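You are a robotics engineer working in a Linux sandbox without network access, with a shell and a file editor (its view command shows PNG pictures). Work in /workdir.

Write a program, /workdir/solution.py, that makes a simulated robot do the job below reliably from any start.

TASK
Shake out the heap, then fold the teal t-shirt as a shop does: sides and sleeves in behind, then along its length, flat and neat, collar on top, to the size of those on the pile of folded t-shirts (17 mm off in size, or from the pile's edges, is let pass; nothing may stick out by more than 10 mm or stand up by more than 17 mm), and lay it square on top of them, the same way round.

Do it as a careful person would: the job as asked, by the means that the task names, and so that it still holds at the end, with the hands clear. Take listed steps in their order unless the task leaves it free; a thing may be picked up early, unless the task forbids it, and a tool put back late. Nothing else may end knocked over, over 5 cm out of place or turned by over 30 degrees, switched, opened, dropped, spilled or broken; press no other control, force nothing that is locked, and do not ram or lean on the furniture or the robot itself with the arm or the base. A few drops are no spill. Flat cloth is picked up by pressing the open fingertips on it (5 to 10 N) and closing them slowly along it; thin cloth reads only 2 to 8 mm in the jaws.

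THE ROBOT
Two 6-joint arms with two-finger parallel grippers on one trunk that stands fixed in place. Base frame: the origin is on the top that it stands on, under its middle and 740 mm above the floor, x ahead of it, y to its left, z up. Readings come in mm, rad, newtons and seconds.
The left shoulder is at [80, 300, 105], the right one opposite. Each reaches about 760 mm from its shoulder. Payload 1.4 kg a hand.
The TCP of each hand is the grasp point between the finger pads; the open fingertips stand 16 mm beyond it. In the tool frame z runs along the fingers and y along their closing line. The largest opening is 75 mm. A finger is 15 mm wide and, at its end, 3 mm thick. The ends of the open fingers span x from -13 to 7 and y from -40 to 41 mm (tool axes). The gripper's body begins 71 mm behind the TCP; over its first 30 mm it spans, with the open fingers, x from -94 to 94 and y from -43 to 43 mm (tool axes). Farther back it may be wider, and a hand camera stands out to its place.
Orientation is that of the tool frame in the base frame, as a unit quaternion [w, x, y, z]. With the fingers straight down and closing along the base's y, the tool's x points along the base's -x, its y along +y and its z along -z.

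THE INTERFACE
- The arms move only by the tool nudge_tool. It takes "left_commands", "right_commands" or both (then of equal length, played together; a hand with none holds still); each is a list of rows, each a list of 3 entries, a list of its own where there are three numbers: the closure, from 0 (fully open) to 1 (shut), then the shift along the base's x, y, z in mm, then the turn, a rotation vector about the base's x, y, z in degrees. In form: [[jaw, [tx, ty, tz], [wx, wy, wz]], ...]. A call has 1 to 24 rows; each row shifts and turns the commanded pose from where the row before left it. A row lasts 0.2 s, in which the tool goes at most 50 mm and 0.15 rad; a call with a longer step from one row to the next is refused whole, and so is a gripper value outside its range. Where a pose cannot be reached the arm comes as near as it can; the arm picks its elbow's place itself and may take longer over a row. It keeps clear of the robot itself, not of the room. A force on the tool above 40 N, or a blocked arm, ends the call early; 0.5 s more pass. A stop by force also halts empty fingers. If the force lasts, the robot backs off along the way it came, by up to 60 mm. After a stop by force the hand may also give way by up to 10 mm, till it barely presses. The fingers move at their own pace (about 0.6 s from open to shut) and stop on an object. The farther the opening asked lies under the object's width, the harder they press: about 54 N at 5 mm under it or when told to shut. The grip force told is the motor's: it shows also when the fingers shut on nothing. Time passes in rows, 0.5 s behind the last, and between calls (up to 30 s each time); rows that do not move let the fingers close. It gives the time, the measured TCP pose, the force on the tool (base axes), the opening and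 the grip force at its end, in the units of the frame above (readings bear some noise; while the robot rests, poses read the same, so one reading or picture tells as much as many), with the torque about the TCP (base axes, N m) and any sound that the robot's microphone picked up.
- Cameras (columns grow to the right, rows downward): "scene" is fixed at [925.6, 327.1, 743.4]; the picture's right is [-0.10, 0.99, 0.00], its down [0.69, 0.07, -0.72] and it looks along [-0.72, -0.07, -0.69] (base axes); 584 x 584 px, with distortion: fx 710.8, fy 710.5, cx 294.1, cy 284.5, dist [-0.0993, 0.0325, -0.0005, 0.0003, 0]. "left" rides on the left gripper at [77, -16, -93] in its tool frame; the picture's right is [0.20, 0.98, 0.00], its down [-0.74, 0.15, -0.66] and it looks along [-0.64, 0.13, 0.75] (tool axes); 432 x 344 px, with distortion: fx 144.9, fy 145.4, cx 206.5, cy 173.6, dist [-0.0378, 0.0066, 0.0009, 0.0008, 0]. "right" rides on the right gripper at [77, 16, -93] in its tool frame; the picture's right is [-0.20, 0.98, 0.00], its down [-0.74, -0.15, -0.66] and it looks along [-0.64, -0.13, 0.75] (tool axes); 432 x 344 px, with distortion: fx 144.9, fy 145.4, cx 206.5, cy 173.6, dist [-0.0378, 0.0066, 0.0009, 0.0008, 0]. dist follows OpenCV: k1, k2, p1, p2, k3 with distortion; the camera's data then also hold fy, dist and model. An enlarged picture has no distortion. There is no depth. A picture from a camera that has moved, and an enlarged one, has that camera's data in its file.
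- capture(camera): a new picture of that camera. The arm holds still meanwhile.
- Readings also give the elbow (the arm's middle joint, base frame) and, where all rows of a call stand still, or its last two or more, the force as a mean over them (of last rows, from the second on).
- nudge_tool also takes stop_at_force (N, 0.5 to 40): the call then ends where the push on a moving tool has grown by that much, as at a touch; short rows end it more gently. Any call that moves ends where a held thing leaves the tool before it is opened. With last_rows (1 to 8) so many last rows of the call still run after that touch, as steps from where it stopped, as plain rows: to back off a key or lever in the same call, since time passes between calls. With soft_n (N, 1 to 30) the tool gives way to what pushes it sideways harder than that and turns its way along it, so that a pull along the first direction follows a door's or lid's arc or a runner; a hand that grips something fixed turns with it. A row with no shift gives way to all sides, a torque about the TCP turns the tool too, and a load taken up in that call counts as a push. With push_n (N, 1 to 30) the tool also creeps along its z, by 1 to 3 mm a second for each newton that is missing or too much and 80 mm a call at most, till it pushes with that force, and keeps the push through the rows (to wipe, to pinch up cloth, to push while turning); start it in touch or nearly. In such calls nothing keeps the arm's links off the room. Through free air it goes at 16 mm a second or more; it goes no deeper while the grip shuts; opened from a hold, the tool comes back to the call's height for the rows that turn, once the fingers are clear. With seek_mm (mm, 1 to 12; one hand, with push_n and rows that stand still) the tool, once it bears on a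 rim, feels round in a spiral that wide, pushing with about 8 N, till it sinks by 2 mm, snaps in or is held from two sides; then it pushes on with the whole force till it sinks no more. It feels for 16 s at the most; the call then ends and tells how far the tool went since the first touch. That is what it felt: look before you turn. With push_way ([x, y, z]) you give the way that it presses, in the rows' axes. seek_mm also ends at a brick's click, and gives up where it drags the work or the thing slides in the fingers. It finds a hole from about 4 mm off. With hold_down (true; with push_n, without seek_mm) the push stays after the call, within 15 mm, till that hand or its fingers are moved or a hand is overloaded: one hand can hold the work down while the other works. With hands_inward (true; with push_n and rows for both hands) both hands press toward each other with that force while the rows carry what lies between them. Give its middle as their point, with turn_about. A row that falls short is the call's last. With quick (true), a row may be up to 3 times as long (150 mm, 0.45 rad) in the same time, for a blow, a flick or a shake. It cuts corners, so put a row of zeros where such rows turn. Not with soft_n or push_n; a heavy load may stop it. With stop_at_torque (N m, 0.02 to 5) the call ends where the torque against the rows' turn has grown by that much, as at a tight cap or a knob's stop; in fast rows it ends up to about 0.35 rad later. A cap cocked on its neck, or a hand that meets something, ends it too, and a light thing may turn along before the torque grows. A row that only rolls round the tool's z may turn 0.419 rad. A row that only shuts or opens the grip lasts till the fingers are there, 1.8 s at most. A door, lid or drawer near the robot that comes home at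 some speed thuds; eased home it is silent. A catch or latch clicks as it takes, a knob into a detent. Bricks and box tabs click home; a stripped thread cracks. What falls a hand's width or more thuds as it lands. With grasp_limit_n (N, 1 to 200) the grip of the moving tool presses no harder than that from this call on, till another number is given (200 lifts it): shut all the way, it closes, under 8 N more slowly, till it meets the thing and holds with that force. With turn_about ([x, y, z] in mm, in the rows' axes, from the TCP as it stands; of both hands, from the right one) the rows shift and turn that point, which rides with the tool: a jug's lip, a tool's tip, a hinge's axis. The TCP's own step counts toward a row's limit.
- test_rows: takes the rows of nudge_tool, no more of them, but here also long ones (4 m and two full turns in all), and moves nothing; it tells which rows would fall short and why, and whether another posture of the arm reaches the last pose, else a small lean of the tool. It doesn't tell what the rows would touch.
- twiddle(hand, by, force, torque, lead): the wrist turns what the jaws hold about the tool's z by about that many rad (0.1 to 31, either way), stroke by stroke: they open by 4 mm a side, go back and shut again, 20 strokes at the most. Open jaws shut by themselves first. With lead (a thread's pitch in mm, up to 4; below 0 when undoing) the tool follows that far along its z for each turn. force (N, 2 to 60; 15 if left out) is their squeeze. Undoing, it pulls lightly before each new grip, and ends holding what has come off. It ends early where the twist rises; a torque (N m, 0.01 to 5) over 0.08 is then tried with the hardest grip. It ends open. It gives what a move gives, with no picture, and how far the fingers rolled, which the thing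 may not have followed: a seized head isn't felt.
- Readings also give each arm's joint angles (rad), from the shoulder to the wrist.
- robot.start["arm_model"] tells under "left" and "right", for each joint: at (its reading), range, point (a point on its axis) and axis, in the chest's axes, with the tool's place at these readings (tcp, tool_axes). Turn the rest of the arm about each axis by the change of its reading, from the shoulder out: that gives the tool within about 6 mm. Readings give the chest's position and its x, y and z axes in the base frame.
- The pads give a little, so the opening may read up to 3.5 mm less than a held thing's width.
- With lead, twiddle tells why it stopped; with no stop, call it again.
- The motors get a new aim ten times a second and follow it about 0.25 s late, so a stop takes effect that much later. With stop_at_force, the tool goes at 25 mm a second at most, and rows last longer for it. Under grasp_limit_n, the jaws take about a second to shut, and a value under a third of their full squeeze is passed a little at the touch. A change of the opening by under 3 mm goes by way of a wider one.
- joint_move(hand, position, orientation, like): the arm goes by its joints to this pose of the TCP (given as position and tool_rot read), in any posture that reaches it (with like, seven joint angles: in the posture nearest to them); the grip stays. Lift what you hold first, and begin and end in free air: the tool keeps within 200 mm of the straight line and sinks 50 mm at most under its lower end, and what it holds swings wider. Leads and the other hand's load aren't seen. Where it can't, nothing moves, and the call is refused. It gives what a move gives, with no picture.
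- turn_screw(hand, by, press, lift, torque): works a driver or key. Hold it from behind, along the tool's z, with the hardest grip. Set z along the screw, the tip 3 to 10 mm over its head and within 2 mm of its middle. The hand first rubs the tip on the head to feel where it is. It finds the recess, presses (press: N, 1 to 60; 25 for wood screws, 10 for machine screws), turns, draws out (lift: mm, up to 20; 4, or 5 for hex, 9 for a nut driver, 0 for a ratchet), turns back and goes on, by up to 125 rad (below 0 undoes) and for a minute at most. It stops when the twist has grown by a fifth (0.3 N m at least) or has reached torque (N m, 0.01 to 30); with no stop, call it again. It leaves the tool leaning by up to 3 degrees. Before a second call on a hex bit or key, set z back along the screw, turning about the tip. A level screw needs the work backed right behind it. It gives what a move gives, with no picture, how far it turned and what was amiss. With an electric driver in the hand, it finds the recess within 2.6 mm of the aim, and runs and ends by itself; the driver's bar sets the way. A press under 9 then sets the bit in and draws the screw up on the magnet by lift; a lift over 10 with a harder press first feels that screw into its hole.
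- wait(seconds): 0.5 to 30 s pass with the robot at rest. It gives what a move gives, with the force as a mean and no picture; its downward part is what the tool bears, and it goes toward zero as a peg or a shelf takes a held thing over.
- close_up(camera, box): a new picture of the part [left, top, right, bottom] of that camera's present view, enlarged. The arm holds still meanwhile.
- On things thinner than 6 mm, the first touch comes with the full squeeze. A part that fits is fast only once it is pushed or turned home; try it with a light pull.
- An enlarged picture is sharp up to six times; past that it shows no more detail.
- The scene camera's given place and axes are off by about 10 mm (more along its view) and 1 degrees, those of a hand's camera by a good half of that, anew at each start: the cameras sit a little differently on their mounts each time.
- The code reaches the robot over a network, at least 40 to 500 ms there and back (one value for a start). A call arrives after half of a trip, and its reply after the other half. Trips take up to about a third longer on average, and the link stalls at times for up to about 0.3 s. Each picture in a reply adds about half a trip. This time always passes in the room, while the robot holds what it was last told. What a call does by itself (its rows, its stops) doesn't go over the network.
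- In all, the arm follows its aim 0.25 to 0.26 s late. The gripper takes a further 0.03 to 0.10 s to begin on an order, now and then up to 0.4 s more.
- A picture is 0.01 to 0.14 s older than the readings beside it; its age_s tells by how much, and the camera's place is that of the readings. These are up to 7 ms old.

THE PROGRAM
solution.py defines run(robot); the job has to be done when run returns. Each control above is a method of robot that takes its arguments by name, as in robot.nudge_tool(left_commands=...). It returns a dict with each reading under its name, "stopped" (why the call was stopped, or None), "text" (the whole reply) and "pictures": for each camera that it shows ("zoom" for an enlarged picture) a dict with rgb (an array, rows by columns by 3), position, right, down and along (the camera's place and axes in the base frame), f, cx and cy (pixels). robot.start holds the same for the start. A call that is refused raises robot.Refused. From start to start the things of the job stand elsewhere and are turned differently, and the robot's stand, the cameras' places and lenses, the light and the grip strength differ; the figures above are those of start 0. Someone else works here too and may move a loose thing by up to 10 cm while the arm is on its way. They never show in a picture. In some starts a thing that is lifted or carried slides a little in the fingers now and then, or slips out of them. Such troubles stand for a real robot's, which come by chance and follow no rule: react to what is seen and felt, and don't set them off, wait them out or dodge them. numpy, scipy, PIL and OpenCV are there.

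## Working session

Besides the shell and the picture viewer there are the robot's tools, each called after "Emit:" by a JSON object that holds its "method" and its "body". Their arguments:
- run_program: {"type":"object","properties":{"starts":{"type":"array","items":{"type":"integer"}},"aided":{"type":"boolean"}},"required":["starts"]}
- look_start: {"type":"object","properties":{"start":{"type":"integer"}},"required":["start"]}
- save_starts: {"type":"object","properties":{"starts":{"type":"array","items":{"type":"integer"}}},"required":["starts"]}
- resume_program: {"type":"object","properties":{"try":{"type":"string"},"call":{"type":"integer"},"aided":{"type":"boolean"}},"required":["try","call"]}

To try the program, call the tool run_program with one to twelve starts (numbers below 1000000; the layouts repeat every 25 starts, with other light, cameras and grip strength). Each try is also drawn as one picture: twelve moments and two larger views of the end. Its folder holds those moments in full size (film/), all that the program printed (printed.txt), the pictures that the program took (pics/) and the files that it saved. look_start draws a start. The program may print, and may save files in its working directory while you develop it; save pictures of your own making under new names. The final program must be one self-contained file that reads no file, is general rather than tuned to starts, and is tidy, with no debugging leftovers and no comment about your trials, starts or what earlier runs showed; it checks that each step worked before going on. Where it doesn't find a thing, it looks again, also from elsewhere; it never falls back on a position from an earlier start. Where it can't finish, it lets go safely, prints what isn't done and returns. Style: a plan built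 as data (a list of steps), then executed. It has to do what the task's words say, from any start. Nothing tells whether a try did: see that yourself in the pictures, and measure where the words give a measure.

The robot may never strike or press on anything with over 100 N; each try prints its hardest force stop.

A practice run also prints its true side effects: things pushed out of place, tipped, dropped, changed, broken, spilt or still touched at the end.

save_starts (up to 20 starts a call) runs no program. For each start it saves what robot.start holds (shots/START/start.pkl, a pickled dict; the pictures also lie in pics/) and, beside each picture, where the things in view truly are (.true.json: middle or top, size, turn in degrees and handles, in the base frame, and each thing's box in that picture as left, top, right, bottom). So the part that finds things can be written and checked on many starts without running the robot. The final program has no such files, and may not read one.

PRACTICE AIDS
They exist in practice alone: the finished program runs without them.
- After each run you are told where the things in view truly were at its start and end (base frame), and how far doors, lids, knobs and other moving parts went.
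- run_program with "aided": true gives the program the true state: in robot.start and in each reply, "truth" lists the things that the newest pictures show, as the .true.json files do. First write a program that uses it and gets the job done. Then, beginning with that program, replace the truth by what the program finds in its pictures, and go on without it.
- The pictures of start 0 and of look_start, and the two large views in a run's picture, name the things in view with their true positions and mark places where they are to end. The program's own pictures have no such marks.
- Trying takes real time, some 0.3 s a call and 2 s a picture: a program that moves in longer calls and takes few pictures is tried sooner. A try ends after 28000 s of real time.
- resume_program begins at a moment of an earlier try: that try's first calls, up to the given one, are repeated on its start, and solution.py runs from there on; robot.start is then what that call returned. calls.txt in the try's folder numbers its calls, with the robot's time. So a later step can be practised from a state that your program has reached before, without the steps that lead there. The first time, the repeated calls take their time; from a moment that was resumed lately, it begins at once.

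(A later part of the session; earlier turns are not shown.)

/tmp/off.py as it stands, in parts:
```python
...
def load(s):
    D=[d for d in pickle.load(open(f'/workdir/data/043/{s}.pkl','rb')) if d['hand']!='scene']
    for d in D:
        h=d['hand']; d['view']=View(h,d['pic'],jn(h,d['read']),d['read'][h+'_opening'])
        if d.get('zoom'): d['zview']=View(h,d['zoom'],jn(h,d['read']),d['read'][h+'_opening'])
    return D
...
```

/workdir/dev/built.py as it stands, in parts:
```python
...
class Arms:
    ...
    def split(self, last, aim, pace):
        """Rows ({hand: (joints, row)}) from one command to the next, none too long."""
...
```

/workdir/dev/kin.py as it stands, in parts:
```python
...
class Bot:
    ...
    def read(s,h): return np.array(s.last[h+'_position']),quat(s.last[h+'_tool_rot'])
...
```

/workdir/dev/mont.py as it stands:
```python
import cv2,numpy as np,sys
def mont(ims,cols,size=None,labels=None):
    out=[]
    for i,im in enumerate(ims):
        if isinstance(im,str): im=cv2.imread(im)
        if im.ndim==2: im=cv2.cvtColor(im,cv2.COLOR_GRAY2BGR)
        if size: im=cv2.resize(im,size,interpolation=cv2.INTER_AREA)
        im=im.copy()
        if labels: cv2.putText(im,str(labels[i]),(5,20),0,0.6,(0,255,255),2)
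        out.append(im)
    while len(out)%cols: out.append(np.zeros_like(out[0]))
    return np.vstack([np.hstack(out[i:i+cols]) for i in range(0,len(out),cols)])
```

```bash
cd /workdir/dev; cat src/d_things.py src/e_shirt.py src/b_arms.py
```

```text
# ------------------------------------------------------------------ the things on the table

THICKNESS = 21                          # of a folded shirt; its edge lies half as high
RIM = 6                                 # by which its rounded edges reach beyond what the views agree on


def signed_depth(mask):
    """How many mm each cell lies inside the mask's edge; below zero outside it."""
    return np.where(mask, depth_in(mask) - CELL / 2, CELL / 2 - depth_in(~mask))


def sample(field, points):
    """A map's values at points of any leading shape."""
    cells = np.moveaxis(to_cells(points), -1, 0)
    return map_coordinates(field.astype(np.float32), cells[::-1].reshape(2, -1), order=1, mode='nearest').reshape(cells.shape[1:])


def free_top(eyes, views):
    """The part of the table that is bare, or has only the shirt on it."""
    red, yellow, _ = eyes.colours(views, 0)
    bare = ((np.abs(red) < 0.12) & (np.abs(yellow) < 0.14)) | ((red < -0.5) & (yellow > -0.5))
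    top = grown(grown(2 * bare.sum(0) > np.isfinite(red).sum(0), 24), -36)
    clear = np.min([np.linalg.norm(MAP - BASE[hand][:2], axis=-1) for hand in HANDS], 0) > 100
    return grown(filled(outline_of(top)), 12) & clear & (MAP[..., 0] > 70)


def box_of(mask, angle):
    """Middle, length and width of the mask along about that direction, from its straight sides."""
    points = outline_of(mask)
    for _ in range(3):
        frame = Frame(points.mean(0), angle)
        along, across = frame.local(points).T
        middle = np.abs(along - (along.min() + along.max()) / 2) < 0.36 * np.ptp(along)
        sides = [middle & (sign * across > 0) for sign in (1, -1)]
        angle += math.degrees(np.mean([np.polyfit(along[side], across[side], 1)[0] for side in sides]))
    left, right = (np.median(across[side]) for side in sides)
    back, front = np.percentile(along, [4, 99.5])
    return Frame(frame((back + front) / 2, (left + right) / 2), angle), front - back + CELL, left - right + CELL


class Pile:
    """The folded shirts: the height of the top one's edge, its size, and a frame in its middle that points to the collar."""

    def __init__(self, eyes, views, height=None):
        def warmth(z):
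            red, yellow, _ = eyes.colours(views, z)
            return yellow + np.maximum(red, yellow)     # red is cut off in bright pictures

        def agreement(z):
            shown = warmth(z) / half
            both = near & (np.isfinite(shown).sum(0) > 1)
            return (agreed(shown > 1, np.isfinite(shown)) & both).sum() / (1 + ((shown > 1).any(0) & both).sum())

        warm = warmth(height or 30)
        core = grown(np.nansum(warm.clip(-0.2, 0.45), 0) > 0.2 * np.isfinite(warm).sum(0), -24)
        if core.sum() * CELL ** 2 < 6000:
            raise Trouble('the pile is not in sight')
        core = filled(outline_of(core))
        near = grown(core, 70)
        half = np.array([np.nanmedian(np.r_[each[core], 0.5]) for each in warm])[:, None, None] / 2
        self.height = height or max(np.arange(1.5, 5) * THICKNESS, key=agreement)
        warm = warmth(self.height)
        self.mask = filled(outline_of(agreed(warm > half, np.isfinite(warm)) & near))
        _, (first, second), angle = cv2.minAreaRect(outline_of(self.mask).astype(np.float32))
        angle += 90 * (second > first)
        frame, length, width = box_of(self.mask, angle)
        ends = frame.local(MAP[self.mask])
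        ends = ends[np.abs(ends[:, 0]) > length / 2 - 14, 0]
        self.frame, self.length, self.width = box_of(self.mask, frame.angle + 180 * (np.sign(ends).sum() > 0))

    def distance(self, points):
        """How far points lie outside the pile."""
        local = np.concatenate([np.abs(self.frame.local(points)), points[..., 2:]], -1)
        return outside_box(local - [self.length / 2 + 8, self.width / 2 + 8, self.height + 8])


class Cloth:
    """The teal shirt as the views show it from above."""

    def __init__(self, eyes, views, height):
        self.views, self.height = views, height
        red, yellow, _ = eyes.colours(views, height)
        seen = np.isfinite(red)
        teal = agreed((red < -0.36) & (yellow > -0.5), seen) & grown(agreed((red < -0.5) & (yellow > -0.5), seen), 6)
        if grown(teal, -6).sum() * CELL ** 2 < 4000:
            raise Trouble('the shirt is not in sight')
        whole = outline_of(grown(grown(teal, -4), 24))
        hull = grown(filled(cv2.convexHull(whole.astype(np.float32))[:, 0]), -24)
        paler = agreed((red < -0.14) | ((yellow > 0.3) & (red < 0.02)), seen) & hull
        self.outline = outline_of(grown(grown(teal | paler, -3), 3) & grown(hull, 12))
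        self.mask = filled(self.outline)
        self.depth = signed_depth(self.mask)
        self.area, self.middle = self.mask.sum() * CELL ** 2, MAP[self.mask].mean(0)
        self.whole = not (grown(self.mask, 8) & ~seen.any(0)).any()
        printed = grown(grown(paler & agreed(red > -0.45, seen) & (self.depth > 10), -5), 5)
        self.print = MAP[printed].mean(0) if printed.sum() * CELL ** 2 > 2000 else None
        inked = (red > -0.45) & ((red < -0.07) | (yellow > 0.25)) & (self.depth > 10)
        sun, wave = (np.concatenate([MAP[grown(each, -4)] for each in inked & (sign * (yellow + 0.1) > 0)]) for sign in (1, -1))
        clear = min(len(sun), len(wave)) * CELL ** 2 > 350 * len(views)
        self.chest = Frame(wave.mean(0), bearing(sun.mean(0) - wave.mean(0))) if clear else None    # looks to the collar

    def footing(self, spots, yaw):
        """How far inside the cloth both half-open fingertips stand at these spots, for a ridge along yaw."""
        return np.min([sample(self.depth, spots + Frame((0, 0), yaw)(along, across)[:2])
                       for along in (-7, 7) for across in (-19, 19)], 0)

    def hold_near(self, point, yaw, margin=8):
        """The place nearest to the point where the fingers can pinch a ridge along yaw."""
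        spots = MAP[self.depth > 0]
        lack = np.maximum(0, margin - self.footing(spots, yaw))
        return spots[(np.linalg.norm(spots - point[:2], axis=1) + 8 * lack).argmin()]

    def ends(self):
        """The two points of the outline that lie farthest apart."""
        hull = cv2.convexHull(self.outline.astype(np.float32))[:, 0].astype(float)
        return max(itertools.combinations(hull, 2), key=lambda pair: np.linalg.norm(pair[0] - pair[1]))

    def bluntness(self, point):
        return (np.linalg.norm(MAP[self.mask] - point, axis=1) < 50).sum()

    def hump(self, frame):
        """How far the highest part round the frame's origin stands above the usual top, from the grain in two views."""
        first, second = self.views[-2:]
        spots = frame.place(np.moveaxis(np.mgrid[-105:75, -85:85], 0, -1))
        across = heading(bearing(first.position - second.position) + 90)[:2]
        heights = self.height + np.arange(-24, 46, 2.0)
        grains = [first.grain(spots, z) for z in heights]
        match = max((np.array([blurred(grain * second.grain(spots + shift * across, z), 8) for grain, z in zip(grains, heights)])
                     for shift in np.arange(-9, 10, 1.5)), key=lambda scores: scores.max(0).mean())
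        tops = cv2.medianBlur(heights[match.argmax(0)].astype(np.uint8), 25)[(match.max(0) > 0.3) & (sample(self.depth, spots) > 8)]
        return np.percentile(tops, 99) - np.median(tops) if tops.size else 0.0

    def fitted(self, frame, points):
        """The frame, moved so that its points lie on the outline, and how far inside it each of them then lies."""
        def misfit(x):
            return sample(self.depth, Frame(x[:2], x[2] / 4).place(points))

        x = np.array([*frame.origin[:2], 4 * frame.angle])
        for tolerance in np.repeat([25, 10, 4], 4):
            errors = misfit(x)
            slope = np.stack([(misfit(x + step) - misfit(x - step)) / 4 for step in 2 * np.eye(3)], 1)
            weights = 1 / (1 + (errors / tolerance) ** 2)
            x -= np.linalg.solve(slope.T @ (slope * weights[:, None]) + 0.05 * np.eye(3), slope.T @ (weights * errors))
        return Frame(x[:2], x[2] / 4), misfit(x)
# ------------------------------------------------------------------ how the shirt lies
# The shirt's frame has its origin between the collar's points and looks away from the hem. Marks are (ahead, left) in mm.

HALF_WIDTH, SLEEVE_SPAN, PRINT_AT = 155, 470, -155
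OPENED = 66000                          # square mm that the shirt covers once it is no longer a bundle
SHORTEST = 380                          # from the hem to the collar's points, for the shirt to count as laid out


def mirrored(marks):
    """Marks on the left side, and back again on the right side."""
    return np.array([(ahead, side * left) for side in (1, -1) for ahead, left in marks[::side]], float)


COLLAR_MARKS = mirrored([(-9, 15), (-3, 42), (-11, 70)])


def hem_marks(half):
    return mirrored([(0, left) for left in (15, 45, 75, 105)] + [(ahead, half) for ahead in (35, 60, 85, 110)])


def extent(cloth, frame, half=70):
    """Where the cloth begins and ends along the frame's axis."""
    ahead, left = frame.local(cloth.outline).T
    near = ahead[np.abs(left) < half]
    return (np.percentile(near, 15), near.max()) if len(near) else (0, 0)


def hem_of(cloth, tolerance):
    """A frame on the hem's middle and half the hem's width, if the hem and both its corners lie flat."""
    found = []
    for angle in range(0, 360, 4):
        ahead, left = Frame((0, 0), angle).local(cloth.outline).T
        back = np.percentile(ahead, 3)
        sides = left[(ahead > back + 35) & (ahead < back + 100)]
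        if ahead.max() - back > 220 and abs(np.ptp(sides) / 2 - HALF_WIDTH) < 18:
            half = np.ptp(sides) / 2 - 3
            frame = Frame(Frame((0, 0), angle)(back, (sides.min() + sides.max()) / 2), angle)
            found.append((np.abs(sample(cloth.depth, frame.place(hem_marks(half)))).mean(), half, frame))
    if found:
        _, half, frame = min(found, key=lambda option: option[0])
        frame, misfit = cloth.fitted(frame, hem_marks(half))
        trace('  hem?', round(half), _f(misfit))  #dev
        if np.percentile(np.abs(misfit), 85) < tolerance:
            return frame, half
    return None


def flat_shirt(cloth):
    """The shirt's frame, if it lies flat from the hem to the collar, either way up."""
    hem = hem_of(cloth, 9)
    if hem:
        frame, half = hem
        length = extent(cloth, frame)[1]
        sides = mirrored([(ahead - length, half) for ahead in (40, 80, 120)])
        shirt, misfit = cloth.fitted(Frame(frame(length), frame.angle),
                                     np.r_[COLLAR_MARKS, mirrored([(-25, 98), (-38, 124)]), sides])
        trace('  flat?', round(length), _f(misfit), cloth.print is not None and _f(shirt.local(cloth.print)))  #dev
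        if length > SHORTEST and np.percentile(np.abs(misfit), 80) < 12:
            return shirt
    return None


def face_up(cloth, shirt):
    """Whether the print shows in its place on the chest."""
    return cloth.print is not None and (np.abs(shirt.local(cloth.print) - [PRINT_AT, 0]) < [40, 24]).all()
# ------------------------------------------------------------------ moving the arms

STIFFNESS = np.array([80, 80, 80, 10, 10, 10.0])                 # N m per rad
FRICTION = np.array([0.006, 0.015, 0.017, 0.021, 0.010, 0.016])  # rad by which a joint trails its command
SAG = np.array([0, -0.002, 0.005, 0, 0, 0])
SHUT, HALF_OPEN, WIDE_OPEN = 1.0, 0.5, 0.0
EMPTY = 0.7                                                      # mm that shut fingers read with no cloth in them


def lookout(hand, yaw):
    """High, folded posture in which the hand's camera looks down on the table."""
    return np.array([yaw, -0.24, 1.12, 1.44, -0.2 * MIRROR[hand], 1.95 * MIRROR[hand]])


def pressing(hand, q, force):
    """What the soft joints must be told beyond q for the fingertips to press straight down with that force."""
    heights = fingertips(hand, np.vstack([q, q + 1e-5 * np.eye(6)]))[:, 2]
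    return -force * (heights[1:] - heights[0]) / 1e-2 / STIFFNESS


class Arms:
    """Both arms, driven by their joints through the rows of nudge_tool."""

    def __init__(self, robot):
        self.robot, self.reply, self.planner = robot, robot.start, Planner()
        self.offset = {hand: np.zeros(6) for hand in HANDS}      # true joints less read joints
        self.joints = {hand: self.measured(hand) for hand in HANDS}
        self.command = dict(self.joints)
        self.trend = {hand: np.zeros(6) for hand in HANDS}       # the way in which each joint last moved
        self.jaw = dict.fromkeys(HANDS, WIDE_OPEN)

    def measured(self, hand):
        a, sign = self.reply[hand + '_joint angles'], MIRROR[hand]
        return np.array([sign * a[0], a[1], a[3], a[4], sign * (a[5] - math.pi / 2), sign * a[6]]) + self.offset[hand]

    def tip(self, hand):
        return fingertips(hand, self.joints[hand])

    def opening(self, hand):
        return self.reply[hand + '_opening']

    def holds(self, hand):
        return self.jaw[hand] == SHUT and self.opening(hand) > EMPTY

    def anchor(self):
        """Make the commanded poses known, since rows only tell changes."""
        for hand in HANDS:
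            q, sign = np.clip(self.command[hand], LOW + 0.03, HIGH - 0.03), MIRROR[hand]
            tcp, axes, _ = chain(hand, q)
            like = [sign * q[0], q[1], 0.0, q[2], q[3], sign * q[4] + math.pi / 2, sign * q[5]]
            try:
                self.reply = self.robot.joint_move(
                    hand=hand, position=tcp.tolist(), like=[float(angle) for angle in like],
                    orientation=np.roll(Rotation.from_matrix(axes).as_quat(), 1).tolist())
                self.command[hand] = q
            except self.robot.Refused:
                continue

    def play(self, stages, jaw=None, force=0.0, quick=False):
        """Go through the stages ({hand: joints}). Jaw and downward force are one value, or one for each stage."""
        hands, rows = list(stages[0]), []
        was = {hand: self.measured(hand) for hand in hands}
        last = {hand: self.command[hand] for hand in hands}
        for stage, closure, push in zip(stages, np.broadcast_to(jaw, len(stages)), np.broadcast_to(force, len(stages))):
            aim = {}
            for hand, q in stage.items():
                if q is not self.joints[hand]:
                    self.trend[hand] = np.clip(self.trend[hand] + (q - was[hand]) / 0.006, -1, 1)
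                self.joints[hand] = was[hand] = q
                self.jaw[hand] = self.jaw[hand] if closure is None else float(closure)
                aim[hand] = np.clip(q - self.offset[hand] + FRICTION * self.trend[hand] - SAG + pressing(hand, q, push),
                                    LOW + 0.01, HIGH - 0.01)
            rows += self.split(last, aim, 3 if quick else 1)
            last = aim
        for first in range(0, len(rows), 24):
            self.send(rows[first:first + 24], quick)

    def split(self, last, aim, pace):
        """Rows ({hand: (joints, row)}) from one command to the next, none too long."""
        for count in itertools.count(1):
            steps, longest = {}, 0.0
            for hand in aim:
                q = np.linspace(last[hand], aim[hand], count + 1)
                tcp, axes, _ = chain(hand, q)
                shifts = np.diff(tcp, axis=0)
                turns = Rotation.from_matrix(axes[1:] @ np.swapaxes(axes[:-1], 1, 2)).as_rotvec()
                longest = max(longest, np.linalg.norm(shifts, axis=1).max() / 49, np.linalg.norm(turns, axis=1).max() / 0.147,
                              np.abs(q[1] - q[0]).max() / 0.16)
                steps[hand] = [(at, [self.jaw[hand], shift.tolist(), np.degrees(turn).tolist()])
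                               for at, shift, turn in zip(q[1:], shifts, turns)]
            if longest <= pace:
                return [{hand: steps[hand][i] for hand in aim} for i in range(count)]

    def send(self, rows, quick):
        commands = {hand + '_commands': [row[hand][1] for row in rows] for hand in rows[0]}
        try:
            self.reply = self.robot.nudge_tool(**commands, quick=quick)
        except self.robot.Refused as refusal:
            self.joints = {hand: self.measured(hand) for hand in HANDS}
            raise Trouble(f'a move was refused: {refusal}') from None
        self.command.update({hand: rows[-1][hand][0] for hand in rows[0]})
        trace_move(self, rows)  #dev
        if self.reply['stopped'] or any(words in self.reply['text'] for words in ('out of reach', 'commanded pose is now')):
            for hand in rows[0]:
                self.joints[hand] = self.measured(hand)
                self.command[hand] = self.joints[hand] - self.offset[hand]
            raise Trouble(self.reply['stopped'] or 'an arm fell short')

    def grip(self, hands, jaw):
        self.play([{hand: self.joints[hand] for hand in hands}], jaw)

    def carry(self, ways, step=20, leans=None, turn=0.0, quick=False):
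        """Take the fingertips through the ways' points, `step` mm to a row."""
        self.play(self.planner.route(self.joints, ways, step, leans, turn)[0], quick=quick)

    def travel(self, goals, jaw=None):
        """Take empty hands to other postures: directly or folded up, at once or in turn, whichever is clear."""
        def folded(q):
            return np.array([q[0], -0.2, 1.25, 1.35, 0.0, q[5]])

        options, count = {}, 15
        for hand in HANDS:
            start, end = self.joints[hand], goals.get(hand)
            vias = [[], [folded(end)], [folded(start)], [folded(start), folded(end)]] if hand in goals else [[]]
            options[hand] = []
            for via in vias:
                corners = np.array([start, *via, goals.get(hand, start)])
                marks = np.r_[0, np.cumsum(np.abs(np.diff(corners, axis=0)).max(1) + 1e-6)]
                path = np.stack([np.interp(np.linspace(0, marks[-1], count), marks, column) for column in corners.T], 1)
                balls = chain(hand, path)[2]
                clear = (balls[..., 2] - RADII).min(1)
                risk = max(0, min(clear[0], clear[-1], 130) - 5 - clear.min()) + max(0, 20 - own_gaps(hand, balls).min())
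                options[hand].append((path, balls, marks[-1], 0.2 * risk))
        along, wait, done = np.arange(count), np.zeros(count, int), np.full(count, count - 1)
        timings = [(along, along), (np.r_[along, done], np.r_[wait, along]), (np.r_[wait, along], np.r_[along, done])]
        ranked = []
        for left, right, (i, j) in itertools.product(options['left'], options['right'], timings):
            room = gaps(left[1][i], right[1][j]).min(1)
            length = max(left[2], right[2]) if len(i) == count else left[2] + right[2]
            ranked.append((length + left[3] + right[3] + 0.2 * max(0, min(40, room[0], room[-1]) - room.min()),
                           {'left': left[0][i], 'right': right[0][j]}))
        paths = min(ranked, key=lambda option: option[0])[1]
        self.play([{hand: paths[hand][i] for hand in goals} for i in range(1, len(paths['left']))], jaw)

    def press(self, points, force):
        """From just above, set the fingertips on the points and press, without pushing sideways."""
        joints, stages = self.joints, []
        for height in (20, 12, 6, 1, -2):
            joints = self.planner.shifted(joints, {hand: point + UP * (height + 7 * abs(chain(hand, joints[hand])[1][2, 0]))
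                                                   for hand, point in points.items()})
            stages.append({hand: joints[hand] for hand in points})
        self.play(stages + stages[-1:] * 2, force=np.array([0, 0, 0, 0, 0.2, 0.6, 1]) * force)

    def shut(self, drifts, force, rows):
        """Close the pressing fingers slowly along the cloth, while each hand moves by its drift."""
        hands = list(drifts)
        stages = [{hand: self.joints[hand] for hand in hands}] * rows
        if np.any(list(drifts.values())):
            end = self.planner.shifted(self.joints, {hand: self.tip(hand) + drifts[hand] for hand in hands})
            stages = [{hand: self.joints[hand] + share * (end[hand] - self.joints[hand]) for hand in hands}
                      for share in np.linspace(0, 1, rows + 1)[1:]]
        self.play(stages, np.linspace(self.jaw[hands[0]], SHUT, rows + 1)[1:], force * np.linspace(1.05, 0.8, rows))
        self.play(stages[-1:], SHUT, force * 0.8)

    def release(self, hands, wipes=None, jaw=HALF_OPEN):
        """Open, stroke the pinched ridge flat by the wipes, if any, and rise."""
        self.grip(hands, jaw)
        start = {hand: (self.tip(hand), chain(hand, self.joints[hand])[1]) for hand in hands}
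        strokes = [(share, 0) for share in (0.25, 0.5, 0.75, 1)] if wipes else []
        joints, stages = self.joints, []
        for share, rise in strokes + [(1, 20), (1, 45), (1, 80)]:
            goals = {hand: (tip + UP * rise + (share * wipes[hand] if wipes else 0), axes, 8 * np.eye(3))
                     for hand, (tip, axes) in start.items()}
            joints = self.planner.settle(joints, goals, 2)[0]
            stages.append({hand: joints[hand] for hand in hands})
        self.play(stages)
```

```bash
cd /workdir/dev; cat src/a_model.py; cat tops.py; cat /tmp/b6.py; cat /tmp/res.py; cat /tmp/cp.sh
```

```text
import collections
import itertools
import math

import cv2
import numpy as np
from scipy.ndimage import map_coordinates
from scipy.spatial.transform import Rotation

HANDS = ('left', 'right')
UP = np.array([0.0, 0.0, 1.0])


class Trouble(Exception):
    """A step went wrong. The hands let go, and the plan goes on from what the cameras show."""


def heading(angle):
    """Level unit vector at an angle in degrees."""
    return np.array([math.cos(math.radians(angle)), math.sin(math.radians(angle)), 0.0])


def bearing(v):
    return math.degrees(math.atan2(v[1], v[0]))


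def wrap(angle, turn=360):
    return (angle + turn / 2) % turn - turn / 2


def level(point, z=0.0):
    return np.array([point[0], point[1], z], float)


def turned(axis, angle):
    return Rotation.from_rotvec(axis * angle, degrees=True).as_matrix()


class Frame:
    """A place and a direction on the table. Called with (ahead, left, up), it gives a point of the base frame."""

    def __init__(self, origin, angle):
        self.origin, self.angle = level(origin), angle
        self.ahead, self.left = heading(angle), heading(angle + 90)

    def __call__(self, ahead, left=0.0, up=0.0):
        return self.origin + self.ahead * ahead + self.left * left + UP * up

    def place(self, points):
        return self.origin[:2] + np.asarray(points) @ np.array([self.ahead[:2], self.left[:2]])

    def local(self, points):
        return (np.asarray(points)[..., :2] - self.origin[:2]) @ np.array([self.ahead[:2], self.left[:2]]).T


# ------------------------------------------------------------------ the arms' geometry (mm, rad)

BASE = {'left': np.array([60.0, 300.0, 105.0]), 'right': np.array([60.0, -300.0, 105.0])}
MIRROR = {'left': -1, 'right': 1}
UPPER_ARM, ELBOW_OFFSET, FOREARM, WRIST = 264.0, 60.0, 245.0, 74.0
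TCP = np.array([44.5, 0.0, 166.0])      # from the wrist's hub, in tool axes
TIP = np.array([-1.0, 0.0, 16.0])       # middle between the fingertips, from the TCP
LOW = np.array([-2.58, -0.75, 0.45, -1.536, -1.535, -2.059])
HIGH = np.array([2.58, 2.059, 3.054, 1.536, 1.535, 2.059])
MARGIN = np.array([0.12, 0.12, 0.12, 0.12, 0.33, 0.12])     # kept from the limits; two wrist axes line up at the fifth's
HAND_BALLS = np.array(                  # x, y, z from the TCP and radius: body, camera and open fingers
    [[-45, 0, -150, 36], [-45, 0, -110, 36], [-72, 0, -84, 30], [-15, 0, -80, 28], [-25, 0, -42, 22], [0, 0, -5, 20],
     [15, 6, -112, 14], [48, 11, -108, 14], [80, 16, -103, 22]]
    + [[x, side * y, z, radius] for side in (-1, 1)
       for x, y, z, radius in ([-68, 52, -76, 28], [-15, 54, -76, 28], [-25, 48, -42, 22], [-6, 40, -8, 15])], float)
RADII = np.r_[55, 52, 52, 58, 78, 30, 30, 30, 30, 40, 50, 42, 44, HAND_BALLS[:, 3]]
ABOVE_FINGERS = np.r_[[True] * 13, HAND_BALLS[:, 2] < -60]
BASE_RADIUS, POST_RADIUS = 62, 35       # of an arm's base and of the post at the origin
FOOT = np.array([42.0, 102.0, 45.0])    # how far the plate under an arm's base counts as reaching
ROOM = 30                               # kept between the robot's parts


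def attitude(yaw, tilt=0.0):
    """Tool axes for pinching up a ridge that runs along yaw, with the fingers tilted toward it."""
    return Rotation.from_euler('ZY', [yaw, -tilt], degrees=True).as_matrix() @ np.diag([-1.0, 1.0, -1.0])


def ridge_of(axes):
    return bearing(np.cross(axes[:, 1], UP))


def chain(hand, q):
    """TCP, tool axes and the centres of the balls that cover the arm, for joints of any leading shape."""
    a, b, c, d, e, f = np.moveaxis(np.asarray(q, float)[..., None], -2, 0)
    out = np.concatenate([np.cos(a), np.sin(a), 0 * a], -1)
    side = np.concatenate([-np.sin(a), np.cos(a), 0 * a], -1)

    def way(angle):
        return out * np.sin(angle) + UP * np.cos(angle)

    def between(start, end, shares):
        return start[..., None, :] + (end - start)[..., None, :] * shares[:, None]

    shoulder = BASE[hand] + 20 * out
    elbow = shoulder + UPPER_ARM * way(b)
    bend = elbow + ELBOW_OFFSET * way(b + c - math.pi / 2)
    wrist = bend + FOREARM * way(b + c)
    x, z = way(b + c + d + math.pi / 2), way(b + c + d)
    hub = wrist + WRIST * z
    motors = np.stack([wrist + 12 * z, hub, hub - 62 * x], -2)
    y, z = side * np.cos(e) + z * np.sin(e), z * np.cos(e) - side * np.sin(e)
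    x, y = x * np.cos(f) + y * np.sin(f), y * np.cos(f) - x * np.sin(f)
    axes = np.stack([x, y, z], -1)
    tcp = hub + axes @ TCP
    balls = [between(shoulder, elbow, np.arange(2, 6) / 5), between(bend, wrist, np.r_[0.08, 0.4:1:5j]), motors,
             tcp[..., None, :] + (HAND_BALLS[:, :3] * [1, MIRROR[hand], 1]) @ np.swapaxes(axes, -1, -2)]
    return tcp, axes, np.concatenate(balls, -2)


def fingertips(hand, q):
    tcp, axes, _ = chain(hand, q)
    return tcp + axes @ TIP


def gaps(first, second):
    """For each ball of one arm, the room to the other arm."""
    distance = np.linalg.norm(first[..., :, None, :] - second[..., None, :, :], axis=-1)
    return (distance - RADII[:, None] - RADII).min(-1)


def outside_box(beyond):
    """How far points lie outside a box, from how far they lie beyond its faces along each of its axes."""
    return np.linalg.norm(np.maximum(beyond, 0), axis=-1) + np.minimum(beyond.max(-1), 0)


def own_gaps(hand, balls):
    """For each ball of the hand, the room to its own upper arm, base and foot, and to the post."""
    hand_balls = balls[..., 10:, :]
    upper_arm = (np.linalg.norm(hand_balls[..., None, :] - balls[..., None, :4, :], axis=-1) - RADII[:4]).min(-1)
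    from_base = hand_balls - BASE[hand]
    base = np.hypot(np.linalg.norm(from_base[..., :2], axis=-1), np.maximum(0, from_base[..., 2])) - BASE_RADIUS
    foot = outside_box(np.abs(hand_balls - level(BASE[hand])) - FOOT)
    post = np.linalg.norm(hand_balls[..., :2], axis=-1) - POST_RADIUS
    return np.minimum.reduce([upper_arm, base, foot, post]) - RADII[10:]


def firmness(yaw, lean, tilt, swing):
    """Weights on turns about a ridge along yaw, about the closing line and about the vertical."""
    return np.array([lean * heading(yaw), tilt * heading(yaw + 90), swing * UP])


class Planner:
    """Finds postures ({hand: joints}) that keep the arms clear of each other, of the table and of the pile."""

    def __init__(self):
        self.pile = None

    def settle(self, joints, goals, inertia):
        """Joints that best meet the goals, from the given ones on, and the cost that is left.

        A goal is (fingertip point, tool axes, firmness). Hands without a goal stay and are kept clear of."""
        moved = [hand for hand in HANDS if hand in goals]
        before = np.concatenate([joints[hand] for hand in moved])
        parked = {hand: chain(hand, joints[hand])[2] for hand in joints if hand not in goals}
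        low, high = np.tile(LOW + MARGIN, len(moved)), np.tile(HIGH - MARGIN, len(moved))

        def misfit(x):
            parts, balls = [inertia * (x - before), 400 * (x - np.clip(x, low, high))], dict(parked)
            for i, hand in enumerate(moved):
                point, wanted, weights = goals[hand]
                tcp, axes, balls[hand] = chain(hand, x[:, 6 * i:6 * i + 6])
                turn = Rotation.from_matrix(axes @ wanted.T).as_rotvec()
                body, radii = balls[hand][:, ABOVE_FINGERS], RADII[ABOVE_FINGERS]
                parts += [2 * (tcp + axes @ TIP - point), turn @ weights.T,
                          x[:, 6 * i + 4, None] * np.interp(point[2], (220, 360), (0, 25)),   # high up, a straight wrist
                          np.maximum(0, ROOM - own_gaps(hand, balls[hand])),
                          0.5 * np.maximum(0, min(point[2], 45) + 15 + radii - body[..., 2])]
                if self.pile:
                    parts.append(np.maximum(0, 22 + radii - self.pile.distance(body)))
            if len(balls) == 2:
                parts.append(np.maximum(0, ROOM - gaps(balls['left'], balls['right'])))
            return np.concatenate(parts, 1)

        x, unit = before.copy(), np.eye(len(before))
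        for _ in range(40):
            errors = misfit(np.vstack([x, x + 1e-5 * unit]))
            slope = (errors[1:] - errors[0]).T / 1e-5
            steps = [-np.linalg.solve(slope.T @ slope + damping * unit, slope.T @ errors[0])
                     for damping in (1, 30, 1e3, 3e4, 1e6)]
            trials = x + np.array([step * 0.4 / max(np.abs(step).max(), 0.4) for step in steps] + [0 * x])
            costs = (misfit(trials) ** 2).sum(1)
            x = trials[costs.argmin()]
            if costs[-1] - costs.min() < 0.002 + 0.001 * costs.min():
                break
        return dict(joints, **{hand: x[6 * i:6 * i + 6] for i, hand in enumerate(moved)}), costs.min()

    def stance(self, joints, grips, swing):
        """Joints with level fingertips over each grip (point, ridge yaw, tilt), and their cost."""
        joints, goals = dict(joints), {}
        for hand, (point, yaw, tilt) in grips.items():
            toward = point - BASE[hand]
            far = np.clip((np.hypot(*toward[:2]) - 200) / 450, 0, 1)
            roll = math.radians(np.clip(wrap(bearing(toward) - yaw), -105, 105))
            joints[hand] = np.array([math.radians(bearing(toward)), 1.2 * far, 2.2 - 1.5 * far, 0.9 - 0.4 * far, 0, roll])
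            goals[hand] = (point, attitude(yaw, tilt), firmness(yaw, 200, 8, swing))
        joints = self.settle(joints, {hand: (point + 30 * UP, *rest) for hand, (point, *rest) in goals.items()}, 0.1)[0]
        joints, cost = self.settle(joints, goals, 0.1)
        return self.shifted(joints, {hand: goals[hand][0] for hand in goals}), cost

    def shifted(self, joints, points):
        """The same attitudes with the fingertips at other points, the closing lines level."""
        goals = {}
        for hand, point in points.items():
            axes = chain(hand, joints[hand])[1]
            yaw = ridge_of(axes)
            tilt = math.degrees(math.atan2(axes[:, 2] @ heading(yaw), -axes[2, 2]))
            goals[hand] = (point, attitude(yaw, tilt), firmness(yaw, 200, 30, 60))
        return self.settle(joints, goals, 1)[0]

    def route(self, joints, ways, step, leans=None, turn=0.0):
        """Joints that take the fingertips through the ways' points, in steps of that length, and their mean cost.

        Two hands turn with the line between them, one hand by `turn` degrees. At each point the fingers lean
        by `leans` degrees to the left of that line (from the right hand to the left one), if they can."""
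        hands = list(ways)
        points = {hand: np.array([fingertips(hand, joints[hand]), *ways[hand]]) for hand in hands}
        start = {hand: chain(hand, joints[hand])[1] for hand in hands}
        legs = np.max([np.linalg.norm(np.diff(points[hand], axis=0), axis=1) for hand in hands], 0)
        marks = np.r_[0, np.cumsum(legs + 1e-6)]
        stops = np.linspace(0, marks[-1], math.ceil(marks[-1] / step) + 1)
        track = {hand: np.stack([np.interp(stops, marks, column) for column in points[hand].T], 1) for hand in hands}
        if len(hands) == 2:
            across = track['left'] - track['right']
            line = np.degrees(np.unwrap(np.arctan2(across[:, 1], across[:, 0])))
        else:
            line = ridge_of(start[hands[0]]) + turn * stops / stops[-1]
        lean = {}
        for hand in hands:
            fingers = start[hand][:, 2]
            now = math.degrees(math.atan2(fingers @ heading(line[0] + 90), -fingers[2]))
            lean[hand] = np.interp(stops, marks, np.r_[now, leans or np.zeros(len(legs))]) - now
        stages, total = [], 0.0
        for i in range(1, len(stops)):
            goals = {hand: (track[hand][i],
                            turned(heading(line[i]), lean[hand][i]) @ turned(UP, line[i] - line[0]) @ start[hand],
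                            firmness(line[i], 8, 20, 20)) for hand in hands}
            joints, cost = self.settle(joints, goals, 4)
            stages.append({hand: joints[hand] for hand in hands})
            total += cost
        return stages, total / len(stages)

    def best_stance(self, joints, grips, ways, leans=None, swing=30):
        """Of the ways to stand over the grips (point, ridge yaw), the one that best suits what follows, and its cost."""
        options = {}
        for hand, (point, yaw) in grips.items():
            tried = [(self.stance({}, {hand: (point, yaw + flip, tilt)}, swing)[1], yaw + flip, tilt)
                     for flip in (0, 180) for tilt in (-15, 5, 30)]
            options[hand] = [(point, yaw, tilt) for cost, yaw, tilt in tried if cost < min(tried)[0] + 90]
        found = []
        for choice in itertools.product(*options.values()):
            posture, cost = self.stance(joints, dict(zip(grips, choice)), swing)
            if all(max(np.abs(posture[hand] - other[hand]).max() for hand in grips) > 0.15 for other, _ in found):
                found.append((posture, cost + self.route(posture, ways, 90, leans)[1]))
        return min(found, key=lambda option: option[1])
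import sys,glob,os; sys.path.insert(0,'/workdir/dev')
from mont import *
run=sys.argv[1]; S=sys.argv[2].split(','); w=int(sys.argv[3]) if len(sys.argv)>3 else 300; rows=[]
for s in S:
    d=f'/workdir/runs/{run}_start{s}'; d=d if glob.glob(d+'/top*') else f'/workdir/data/{run}/{s}'
    fs=sorted(glob.glob(d+'/top*.png')); rows.append([(cv2.imread(f)[30:330,60:440],f'{s}:{f[-7:-4]}') for f in fs])
n=int(sys.argv[4]) if len(sys.argv)>4 else max(map(len,rows)); ims=[]; lab=[]
for r in rows:
    r=r+[(np.zeros((10,10,3),np.uint8),'')]*(-len(r)%n); ims+=[a for a,b in r]; lab+=[b for a,b in r]
cv2.imwrite('/workdir/dev/m1.png',mont(ims,n,(w,int(w*300/380)),lab))
import sys,re,glob,json; sys.path.insert(0,'/workdir/dev')
from vw import *
run=sys.argv[1]; ims=[]; lab=[]
for s in sys.argv[2].split(','):
    d=f'/workdir/data/{run}/{s}'; L=open(d+'/log.txt').read(); parts=L.split('OP ')
    for i,p in enumerate(parts):
        if p.startswith('fold the first'):
            for q in parts[i-1:i+2]:
                k=re.findall(r'SEEN k(\d+)',q)[-1]; c,V_=views_of(f'{d}/k{k}_cloth.pkl'); t=c['truth']
                e=Eyes.__new__(Eyes); e.wood=c['wood']; cl=Cloth(e,V_,c['height']); m=re.findall(r'sides\? (-?\d+),(-?\d+) (-?\d+)',q)
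                S=Frame((int(m[0][0]),int(m[0][1])),int(m[0][2])) if m else flat_shirt(cl); F=Frame(S(-215),S.angle)
                w=250 if q is parts[i-1] else 250
                im=top(V_[1],6,F,240,.85,(430,170),1.0)
                for pt in (t['own_corners'] if t else []):
                    a,b=F.local(np.array(pt)); cv2.circle(im,(int((240-b)*.85),int((240-a)*.85)),3,(0,0,255),-1)
                ims.append(im); lab.append(f"{s} k{k}")
            break
cv2.imwrite('/workdir/dev/m1.png',mont(ims,int(sys.argv[3]) if len(sys.argv)>3 else 3,None,lab))
import sys,glob,json,pickle; sys.path.insert(0,'/workdir/dev')
from vw import *
run=sys.argv[1]; ims=[]; lab=[]
for s in sys.argv[2].split(','):
    D=f'/workdir/data/{run}/{s}/'; fp=sorted(glob.glob(D+'k*_pile.pkl'))[-1]; d,V_=views_of(fp); e=Eyes.__new__(Eyes); e.wood=d['wood']; P=Pile(e,V_)
    fs=sorted(glob.glob(D+'k*_cloth.pkl')); after=[f for f in fs if f>fp][0]
    
    for v in views_of(after)[1]: ims.append(top(v,P.height+28,P.frame,145,1.5,(229,189),.95)); lab.append(s+' '+v.hand)
cv2.imwrite('/workdir/dev/m1.png',mont(ims,4,None,lab))
#!/bin/bash
for d in /workdir/runs/$1_start*; do s=${d##*start}; mkdir -p /workdir/data/$1/$s; cp $d/*.pkl $d/log.txt $d/top*.png $d/gl*.jpg $d/calls.txt /workdir/data/$1/$s/ 2>/dev/null; [ -n "$2" ] && cp -r $d/pics /workdir/data/$1/$s/; done; df -h /workdir | tail -1
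```

```bash
cd /workdir/dev; for s in 1 2 5 6 7 8 9 12 15 17 20 21; do echo "$s: $(grep -E '^(OP|TROUBLE|FAULTS)' /workdir/data/054/$s/log.txt | sed -e 's/OP string.*/S/' -e 's/OP shake.*/K/' -e 's/OP lay it.*/H/' -e 's/OP fold the first.*/A/' -e 's/OP fold the second.*/B/' -e 's/OP fold it.*/P/' -e 's/TROUBLE.*/!/' -e 's/FAULTS.*/f/' | tr '\n' ' ')"; done; python tops.py 054 2,5,15 230 8
```

```text
1: S K H A B P f S K H H H 
2: S S S S S S S 
5: S S ! S S K K H A B P f 
6: S K S K K H A B P f 
7: S K K H A B P f S 
8: S K S K S K K H A B P ! f P f 
9: S S K S K K H A B 
12: S K H A B P f S 
15: S S ! S K K S 
17: S K H A B P f S K 
20: S K K H A B P f S 
21: S K K H A B P f S K 
```

View /workdir/dev/m1.png

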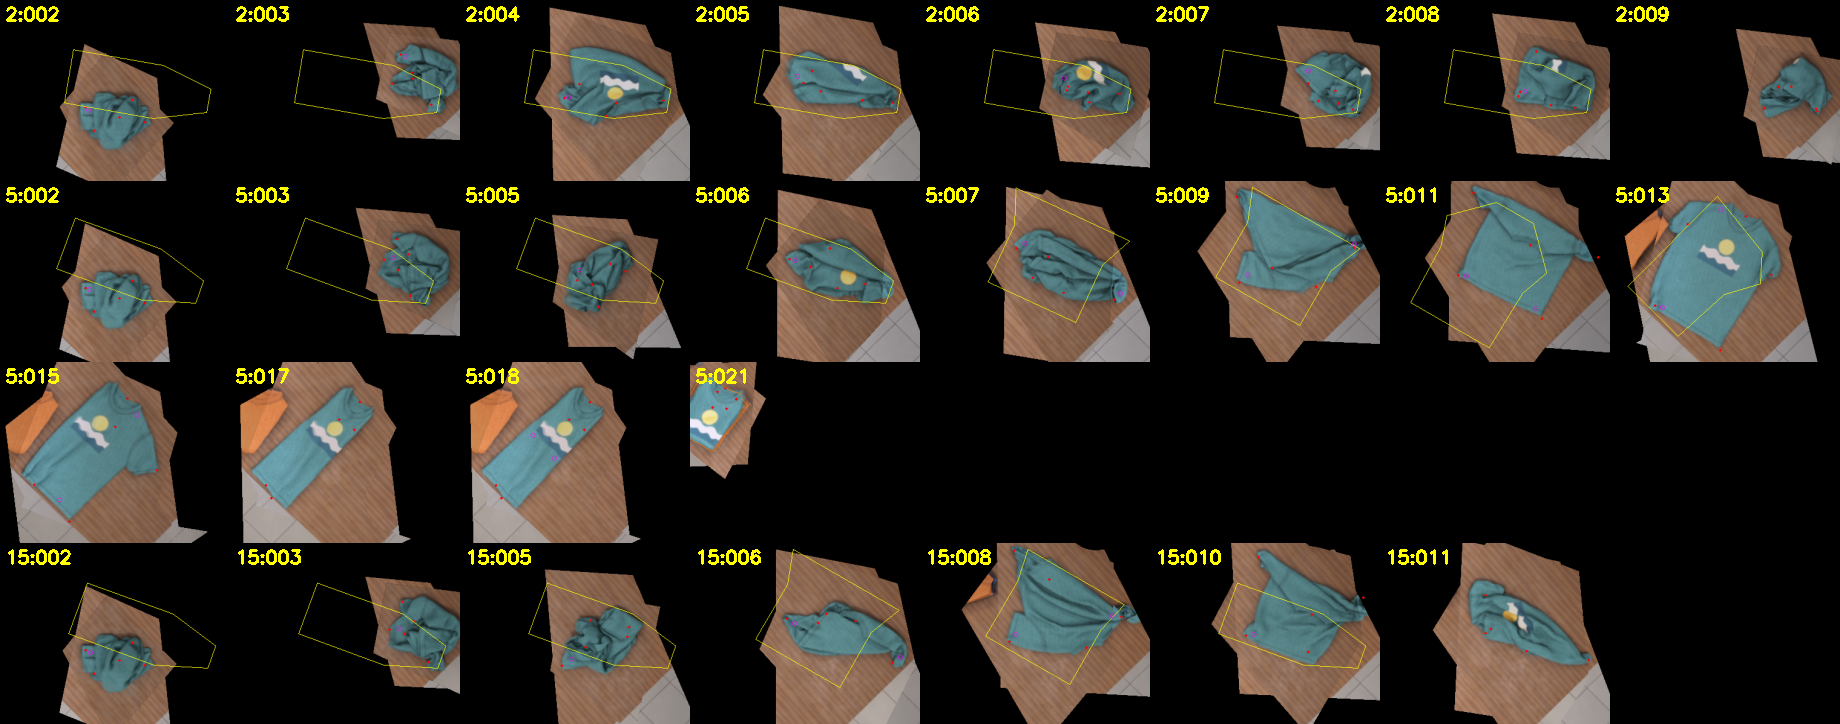

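```bash
cd /workdir/dev; cat > /tmp/c1.py <<'E'
import re,glob,sys,pickle,numpy as np
sys.path.insert(0,'/workdir/dev')
import cv2,itertools
for run in ('050','052','053','054'):
  for d in sorted(glob.glob(f'/workdir/data/{run}/*'),key=lambda x:int(x.split('/')[-1])):
    L=open(d+'/log.txt').read(); parts=L.split('OP ')
    out=[]
    for p in parts[1:]:
        if not p.startswith('string'): out.append({'shak':'K','lay ':'H'}.get(p[:4],'f')); continue
        ops=re.findall(r'(?:shut|carry)\S* t=\S+ r\d+ \| \w \S+ e \S+ F \S+ op ([\d.]+)',p)
        k=re.findall(r'SEEN k(\d+)',p)
        ln=0
        if k:
            try:
                c=pickle.load(open(f'{d}/k{k[-1]}_cloth.pkl','rb')); h=cv2.convexHull(c['outline'].astype(np.float32))[:,0]; ln=np.linalg.norm(h[:,None]-h,axis=-1).max()
            except Exception as e: pass
        out.append(f"S({ops[1] if len(ops)>1 else '?'}/{ops[-1] if ops else '?'}:{ln:.0f}{'!' if 'TROUBLE' in p else ''})")
    print(run,d.split('/')[-1],' '.join(out))
E
python /tmp/c1.py; grep -A22 -m2 '^OP string' /workdir/data/054/5/log.txt | cut -c1-220 | tail -30
```

```text
050 2 S(2.0/1.9:431) K K H H H
050 5 S(2.1/2.0:441) K H f f f
050 9 S(4.1/2.1:421) K H f f f
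050 11 S(3.4/2.9:475) K K H f f f
050 13 S(3.2/2.6:439) K K H f f f
050 14 S(2.2/1.9:442) K H f f f S(3.4/3.0:482) K K H f f f
050 15 S(2.7/2.3:441) K H f f f
050 16 S(3.2/2.9:404) K K H S(3.3/2.9:375) S(8.4/4.2:351)
050 18 S(2.8/1.9:443) K H f f f f f
050 19 S(2.1/1.8:441) K H f f f S(2.7/2.1:463) K K H f
050 22 S(3.4/3.1:416) K K H S(4.2/75.0:223!)
050 23 S(4.7/3.1:450) K K H f f f
052 1 S(3.1/2.8:437) K H f f f
052 3 S(3.7/2.8:263) S(4.4/3.5:430) K S(2.8/2.6:428) K K H f f f
052 4 S(2.1/2.3:470) K S(5.5/4.6:385) K S(6.2/5.7:420) K S(4.7/4.3:491) K
052 6 S(2.6/2.1:394) K H f f f
052 7 S(3.3/3.0:503) K K H f f f
052 8 S(2.4/1.9:462) K K H f f f
052 10 S(2.0/1.6:458) K S(3.4/3.7:379) S(7.3/3.3:363) S(5.2/3.5:380) K
052 12 S(2.5/2.3:460) K S(8.2/4.8:422) S(5.2/4.5:381) K H H H
052 17 S(2.6/2.2:423) K H f f f
052 20 S(3.1/2.9:477) K K H f f f
052 21 S(2.7/2.7:478) K K H f f f
052 24 S(2.4/1.9:435) K H f f f f
053 0 S(8.9/3.4:258) S(5.0/2.4:410) K S(2.6/2.1:419) K
053 1 S(2.7/2.0:481) K K H f f f
053 3 S(6.2/2.5:448) K K K
053 4 S(8.0/4.0:247) S(2.8/2.4:451) K
053 6 S(2.3/1.9:458) K S(2.7/2.5:474) K K H f f f
053 7 S(3.2/2.9:493) K K H f f f
053 8 S(2.3/2.5:467) K K H f f f
053 10 S(2.4/2.0:407) K S(3.3/3.1:442) K H
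053 12 S(2.4/2.0:420) K H f f f
053 17 S(3.7/2.7:246) S(2.7/2.3:451) K S(3.1/2.8:459) K K H f f f
053 20 S(3.1/3.0:460) K H f f f
053 21 S(4.5/3.0:471) K K H f f f
054 1 S(3.1/2.4:467) K H f f f S(2.4/1.7:447) K H H H
054 2 S(7.8/2.8:249) S(6.9/3.3:370) S(3.5/2.7:377) S(6.4/5.4:275) S(7.7/6.4:258) S(8.2/3.2:277) S(7.9/6.9:236)
054 5 S(6.2/2.5:268) S(2.2/74.7:264!) S(4.4/3.4:374) S(5.0/3.7:407) K K H f f f
054 6 S(2.4/2.0:438) K S(1.8/2.0:474) K K H f f f
054 7 S(3.0/2.6:479) K K H f f f S(7.9/4.2:360)
054 8 S(2.0/1.9:386) K S(2.9/2.8:392) K S(3.0/2.8:490) K K H f f f f
054 9 S(5.0/2.4:376) S(4.7/3.9:396) K S(4.2/3.6:408) K K H f f
054 12 S(3.7/2.1:417) K H f f f S(3.6/3.5:364)
054 15 S(8.0/3.2:272) S(2.7/74.8:304!) S(3.1/2.4:427) K K S(3.1/2.5:463)
054 17 S(2.5/2.5:437) K H f f f S(2.5/2.5:393) K
054 20 S(3.1/3.0:466) K K H f f f S(4.4/4.0:366)
054 21 S(5.0/2.6:472) K K H f f f S(6.2/4.0:395) K
  carry.carry t=75.5 r61 | l 466,403,21 e 6,3,6 F -1,-1,1 op 2.5  
  release.grip t=76.8 r53 | l 471,403,26 e 11,3,10 F -1,-1,2 op 37.4  
  string_out.release t=78.6 r48 | l 464,401,97 e 4,1,1 F 0,0,-2 op 37.6  
  overlook.travel t=82.3 r20 | l 367,271,419 e 1,0,9 F 0,1,-2 op 0.0 | r 285,-93,411 e -3,2,1 F 0,0,-1 op 0.0 gap 274  
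  overlook.travel t=87.5 r10 | l 340,419,406 e -3,0,-3 F 1,0,1 op 0.0 | r 268,-70,408 e 3,2,-1 F 1,-1,1 op 0.0 gap 292  
  overlook.travel t=92.7 r10 | l 345,422,406 e 2,3,-3 F 1,-1,-1 op 0.0 | r 256,-64,408 e -1,0,-1 F 0,0,-1 op 0.0 gap 283  
SEEN k003 area 36660 mid 381,375 print None ('[[[343,350,31],[394,314,14],[480,357,35],[293,312,1]],[361,268,3]]', 0.25, 66.0)
OP string the heap out min 10
  place 460,400 70 cost 1
  stance 116 ['l yaw -6 tilt 30 lean -0']
  pinch.travel t=102.2 r17 | l 361,308,170 e 7,10,38 F 2,2,1 op 38.2 | r 363,-354,411 e 14,52,2 F 0,2,-2 op 38.0 gap 415  
  pinch.travel t=104.0 r3 | l 353,297,133 e -1,-1,1 F 1,0,1 op 38.2 | r 348,-406,411 e 0,-1,2 F 0,1,-2 op 38.0 gap 407  
  string_out.pinch t=106.3 r9 | l 349,298,30 e -5,0,-4 F 1,0,2 op 38.2  
  pinch.press t=108.7 r33 | l 353,299,2 e -1,1,-2 F -1,-1,11 op 37.1  
  pinch.shut t=110.6 r35 | l 356,302,2 e 2,4,-1 F -2,0,9 op 2.2  
  pinch.shut t=111.7 r16 | l 356,302,2 e 2,4,-1 F -2,0,8 op 2.2  
  carry.carry t=117.6 r89 | l 346,209,556 e -6,9,-33 F 0,0,-1 op 2.2  
  carry.carry t=118.9 r13 | l 346,202,587 e -6,3,-3 F 1,0,3 op 2.2  
  carry.carry t=124.8 r76 | l 352,103,358 e 0,-4,-4 F 1,-1,1 op 2.2  
  carry.carry t=130.6 r63 | l 459,399,12 e -1,-1,-3 F -1,-1,1 op 2.1  
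  release.grip t=131.9 r13 | l 462,400,15 e 2,0,0 F -1,-1,1 op 37.3  
  string_out.release t=133.6 r16 | l 470,400,102 e 10,0,6 F 0,0,0 op 37.3  
  overlook.travel t=139.4 r49 | l 394,280,342 e 8,5,-11 F 0,0,-1 op 1.7 | r 321,-140,405 e 33,-46,-4 F 0,0,1 op 0.0 gap 297  
  overlook.travel t=141.3 r16 | l 365,270,409 e -1,-1,0 F 0,0,-2 op 1.7 | r 287,-96,405 e -1,-1,-4 F 1,0,1 op 0.0 gap 270  
TROUBLE cloth hangs on a finger
     gl004 [[[376,255,5],[399,307,6],[373,319,185],[390,203,196]],[370,279,395]] 0.11 416.0
  let_go.travel t=147.9 r39 | r 349,-413,417 e 0,-7,8 F 0,0,-1 op 0.0  
  let_go.travel t=153.7 r38 | l 431,197,271 e -13,9,21 F -2,1,-3 op 1.8  
  let_go.travel t=155.4 r12 | l 443,186,252 e -1,-2,2 F -1,1,-1 op 1.8  
  let_go.carry t=158.3 r23 | l 437,188,49 e -7,0,-1 F 0,0,0 op 1.8  
```

```bash
cd /workdir/dev; python /tmp/res.py 054 1,5,6,7,12,17,20,21; grep -h RESULT /workdir/data/054/*/log.txt; cat vw.py
```

```text
RESULT back,right,front,left 7,-4,-8,0 size -1,-4 bulges 10,4,3 hump 16.0 pile 217 178 31.5
RESULT back,right,front,left -4,11,5,-8 size 1,3 bulges 21,5,3 hump 16.0 pile 216 175 31.5
RESULT back,right,front,left 7,34,-7,11 size 0,45 bulges 16,14,9 hump 12.0 pile 214 173 31.5
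RESULT back,right,front,left -2,-6,5,10 size 3,4 bulges 8,16,5 hump 10.0 pile 219 177 31.5
RESULT back,right,front,left 1,7,3,8 size 4,15 bulges 14,8,2 hump 4.0 pile 219 177 31.5
RESULT back,right,front,left -3,-12,1,-14 size -2,-26 bulges 5,4,3 hump 14.0 pile 217 176 31.5
RESULT back,right,front,left -1,5,1,-4 size 0,2 bulges 13,6,2 hump 10.0 pile 216 180 31.5
RESULT back,right,front,left -3,-9,-3,1 size -6,-8 bulges 9,12,4 hump 10.0 pile 220 177 31.5
RESULT back,right,front,left 17,-13,4,-2 size 21,-15 bulges 3,4,5 hump 12.0 pile 209 175 31.5
import sys,pickle,glob,json; sys.path.insert(0,'/workdir/dev')
from built import *
from mont import mont
def views_of(f):
    d=pickle.load(open(f,'rb')); V=[]
    for x in d['views']:
        v=View.__new__(View); v.__dict__=x; V.append(v)
    return d,V
def top(v,z,F,size=280,k=1.6,box=None,asp=.7):
    g=(np.mgrid[-size*k:size*k,-size*asp*k:size*asp*k]/k).transpose(1,2,0)*[-1,-1]; P=np.dstack([F.place(g),np.full(g.shape[:2],z)])
    px,seen=v.pixels(P); im=cv2.remap(v.rgb,px,None,cv2.INTER_CUBIC)[...,::-1].copy()
    for a in range(-250,251,50): cv2.line(im,(0,int((size-a)*k)),(12,int((size-a)*k)),(0,255,255)); cv2.putText(im,str(a),(14,int((size-a)*k)+4),0,.4,(0,255,255))
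    if box: cv2.rectangle(im,(int((size*asp-box[1]/2)*k),int((size-box[0]/2)*k)),(int((size*asp+box[1]/2)*k),int((size+box[0]/2)*k)),(255,255,255))
    return im
```

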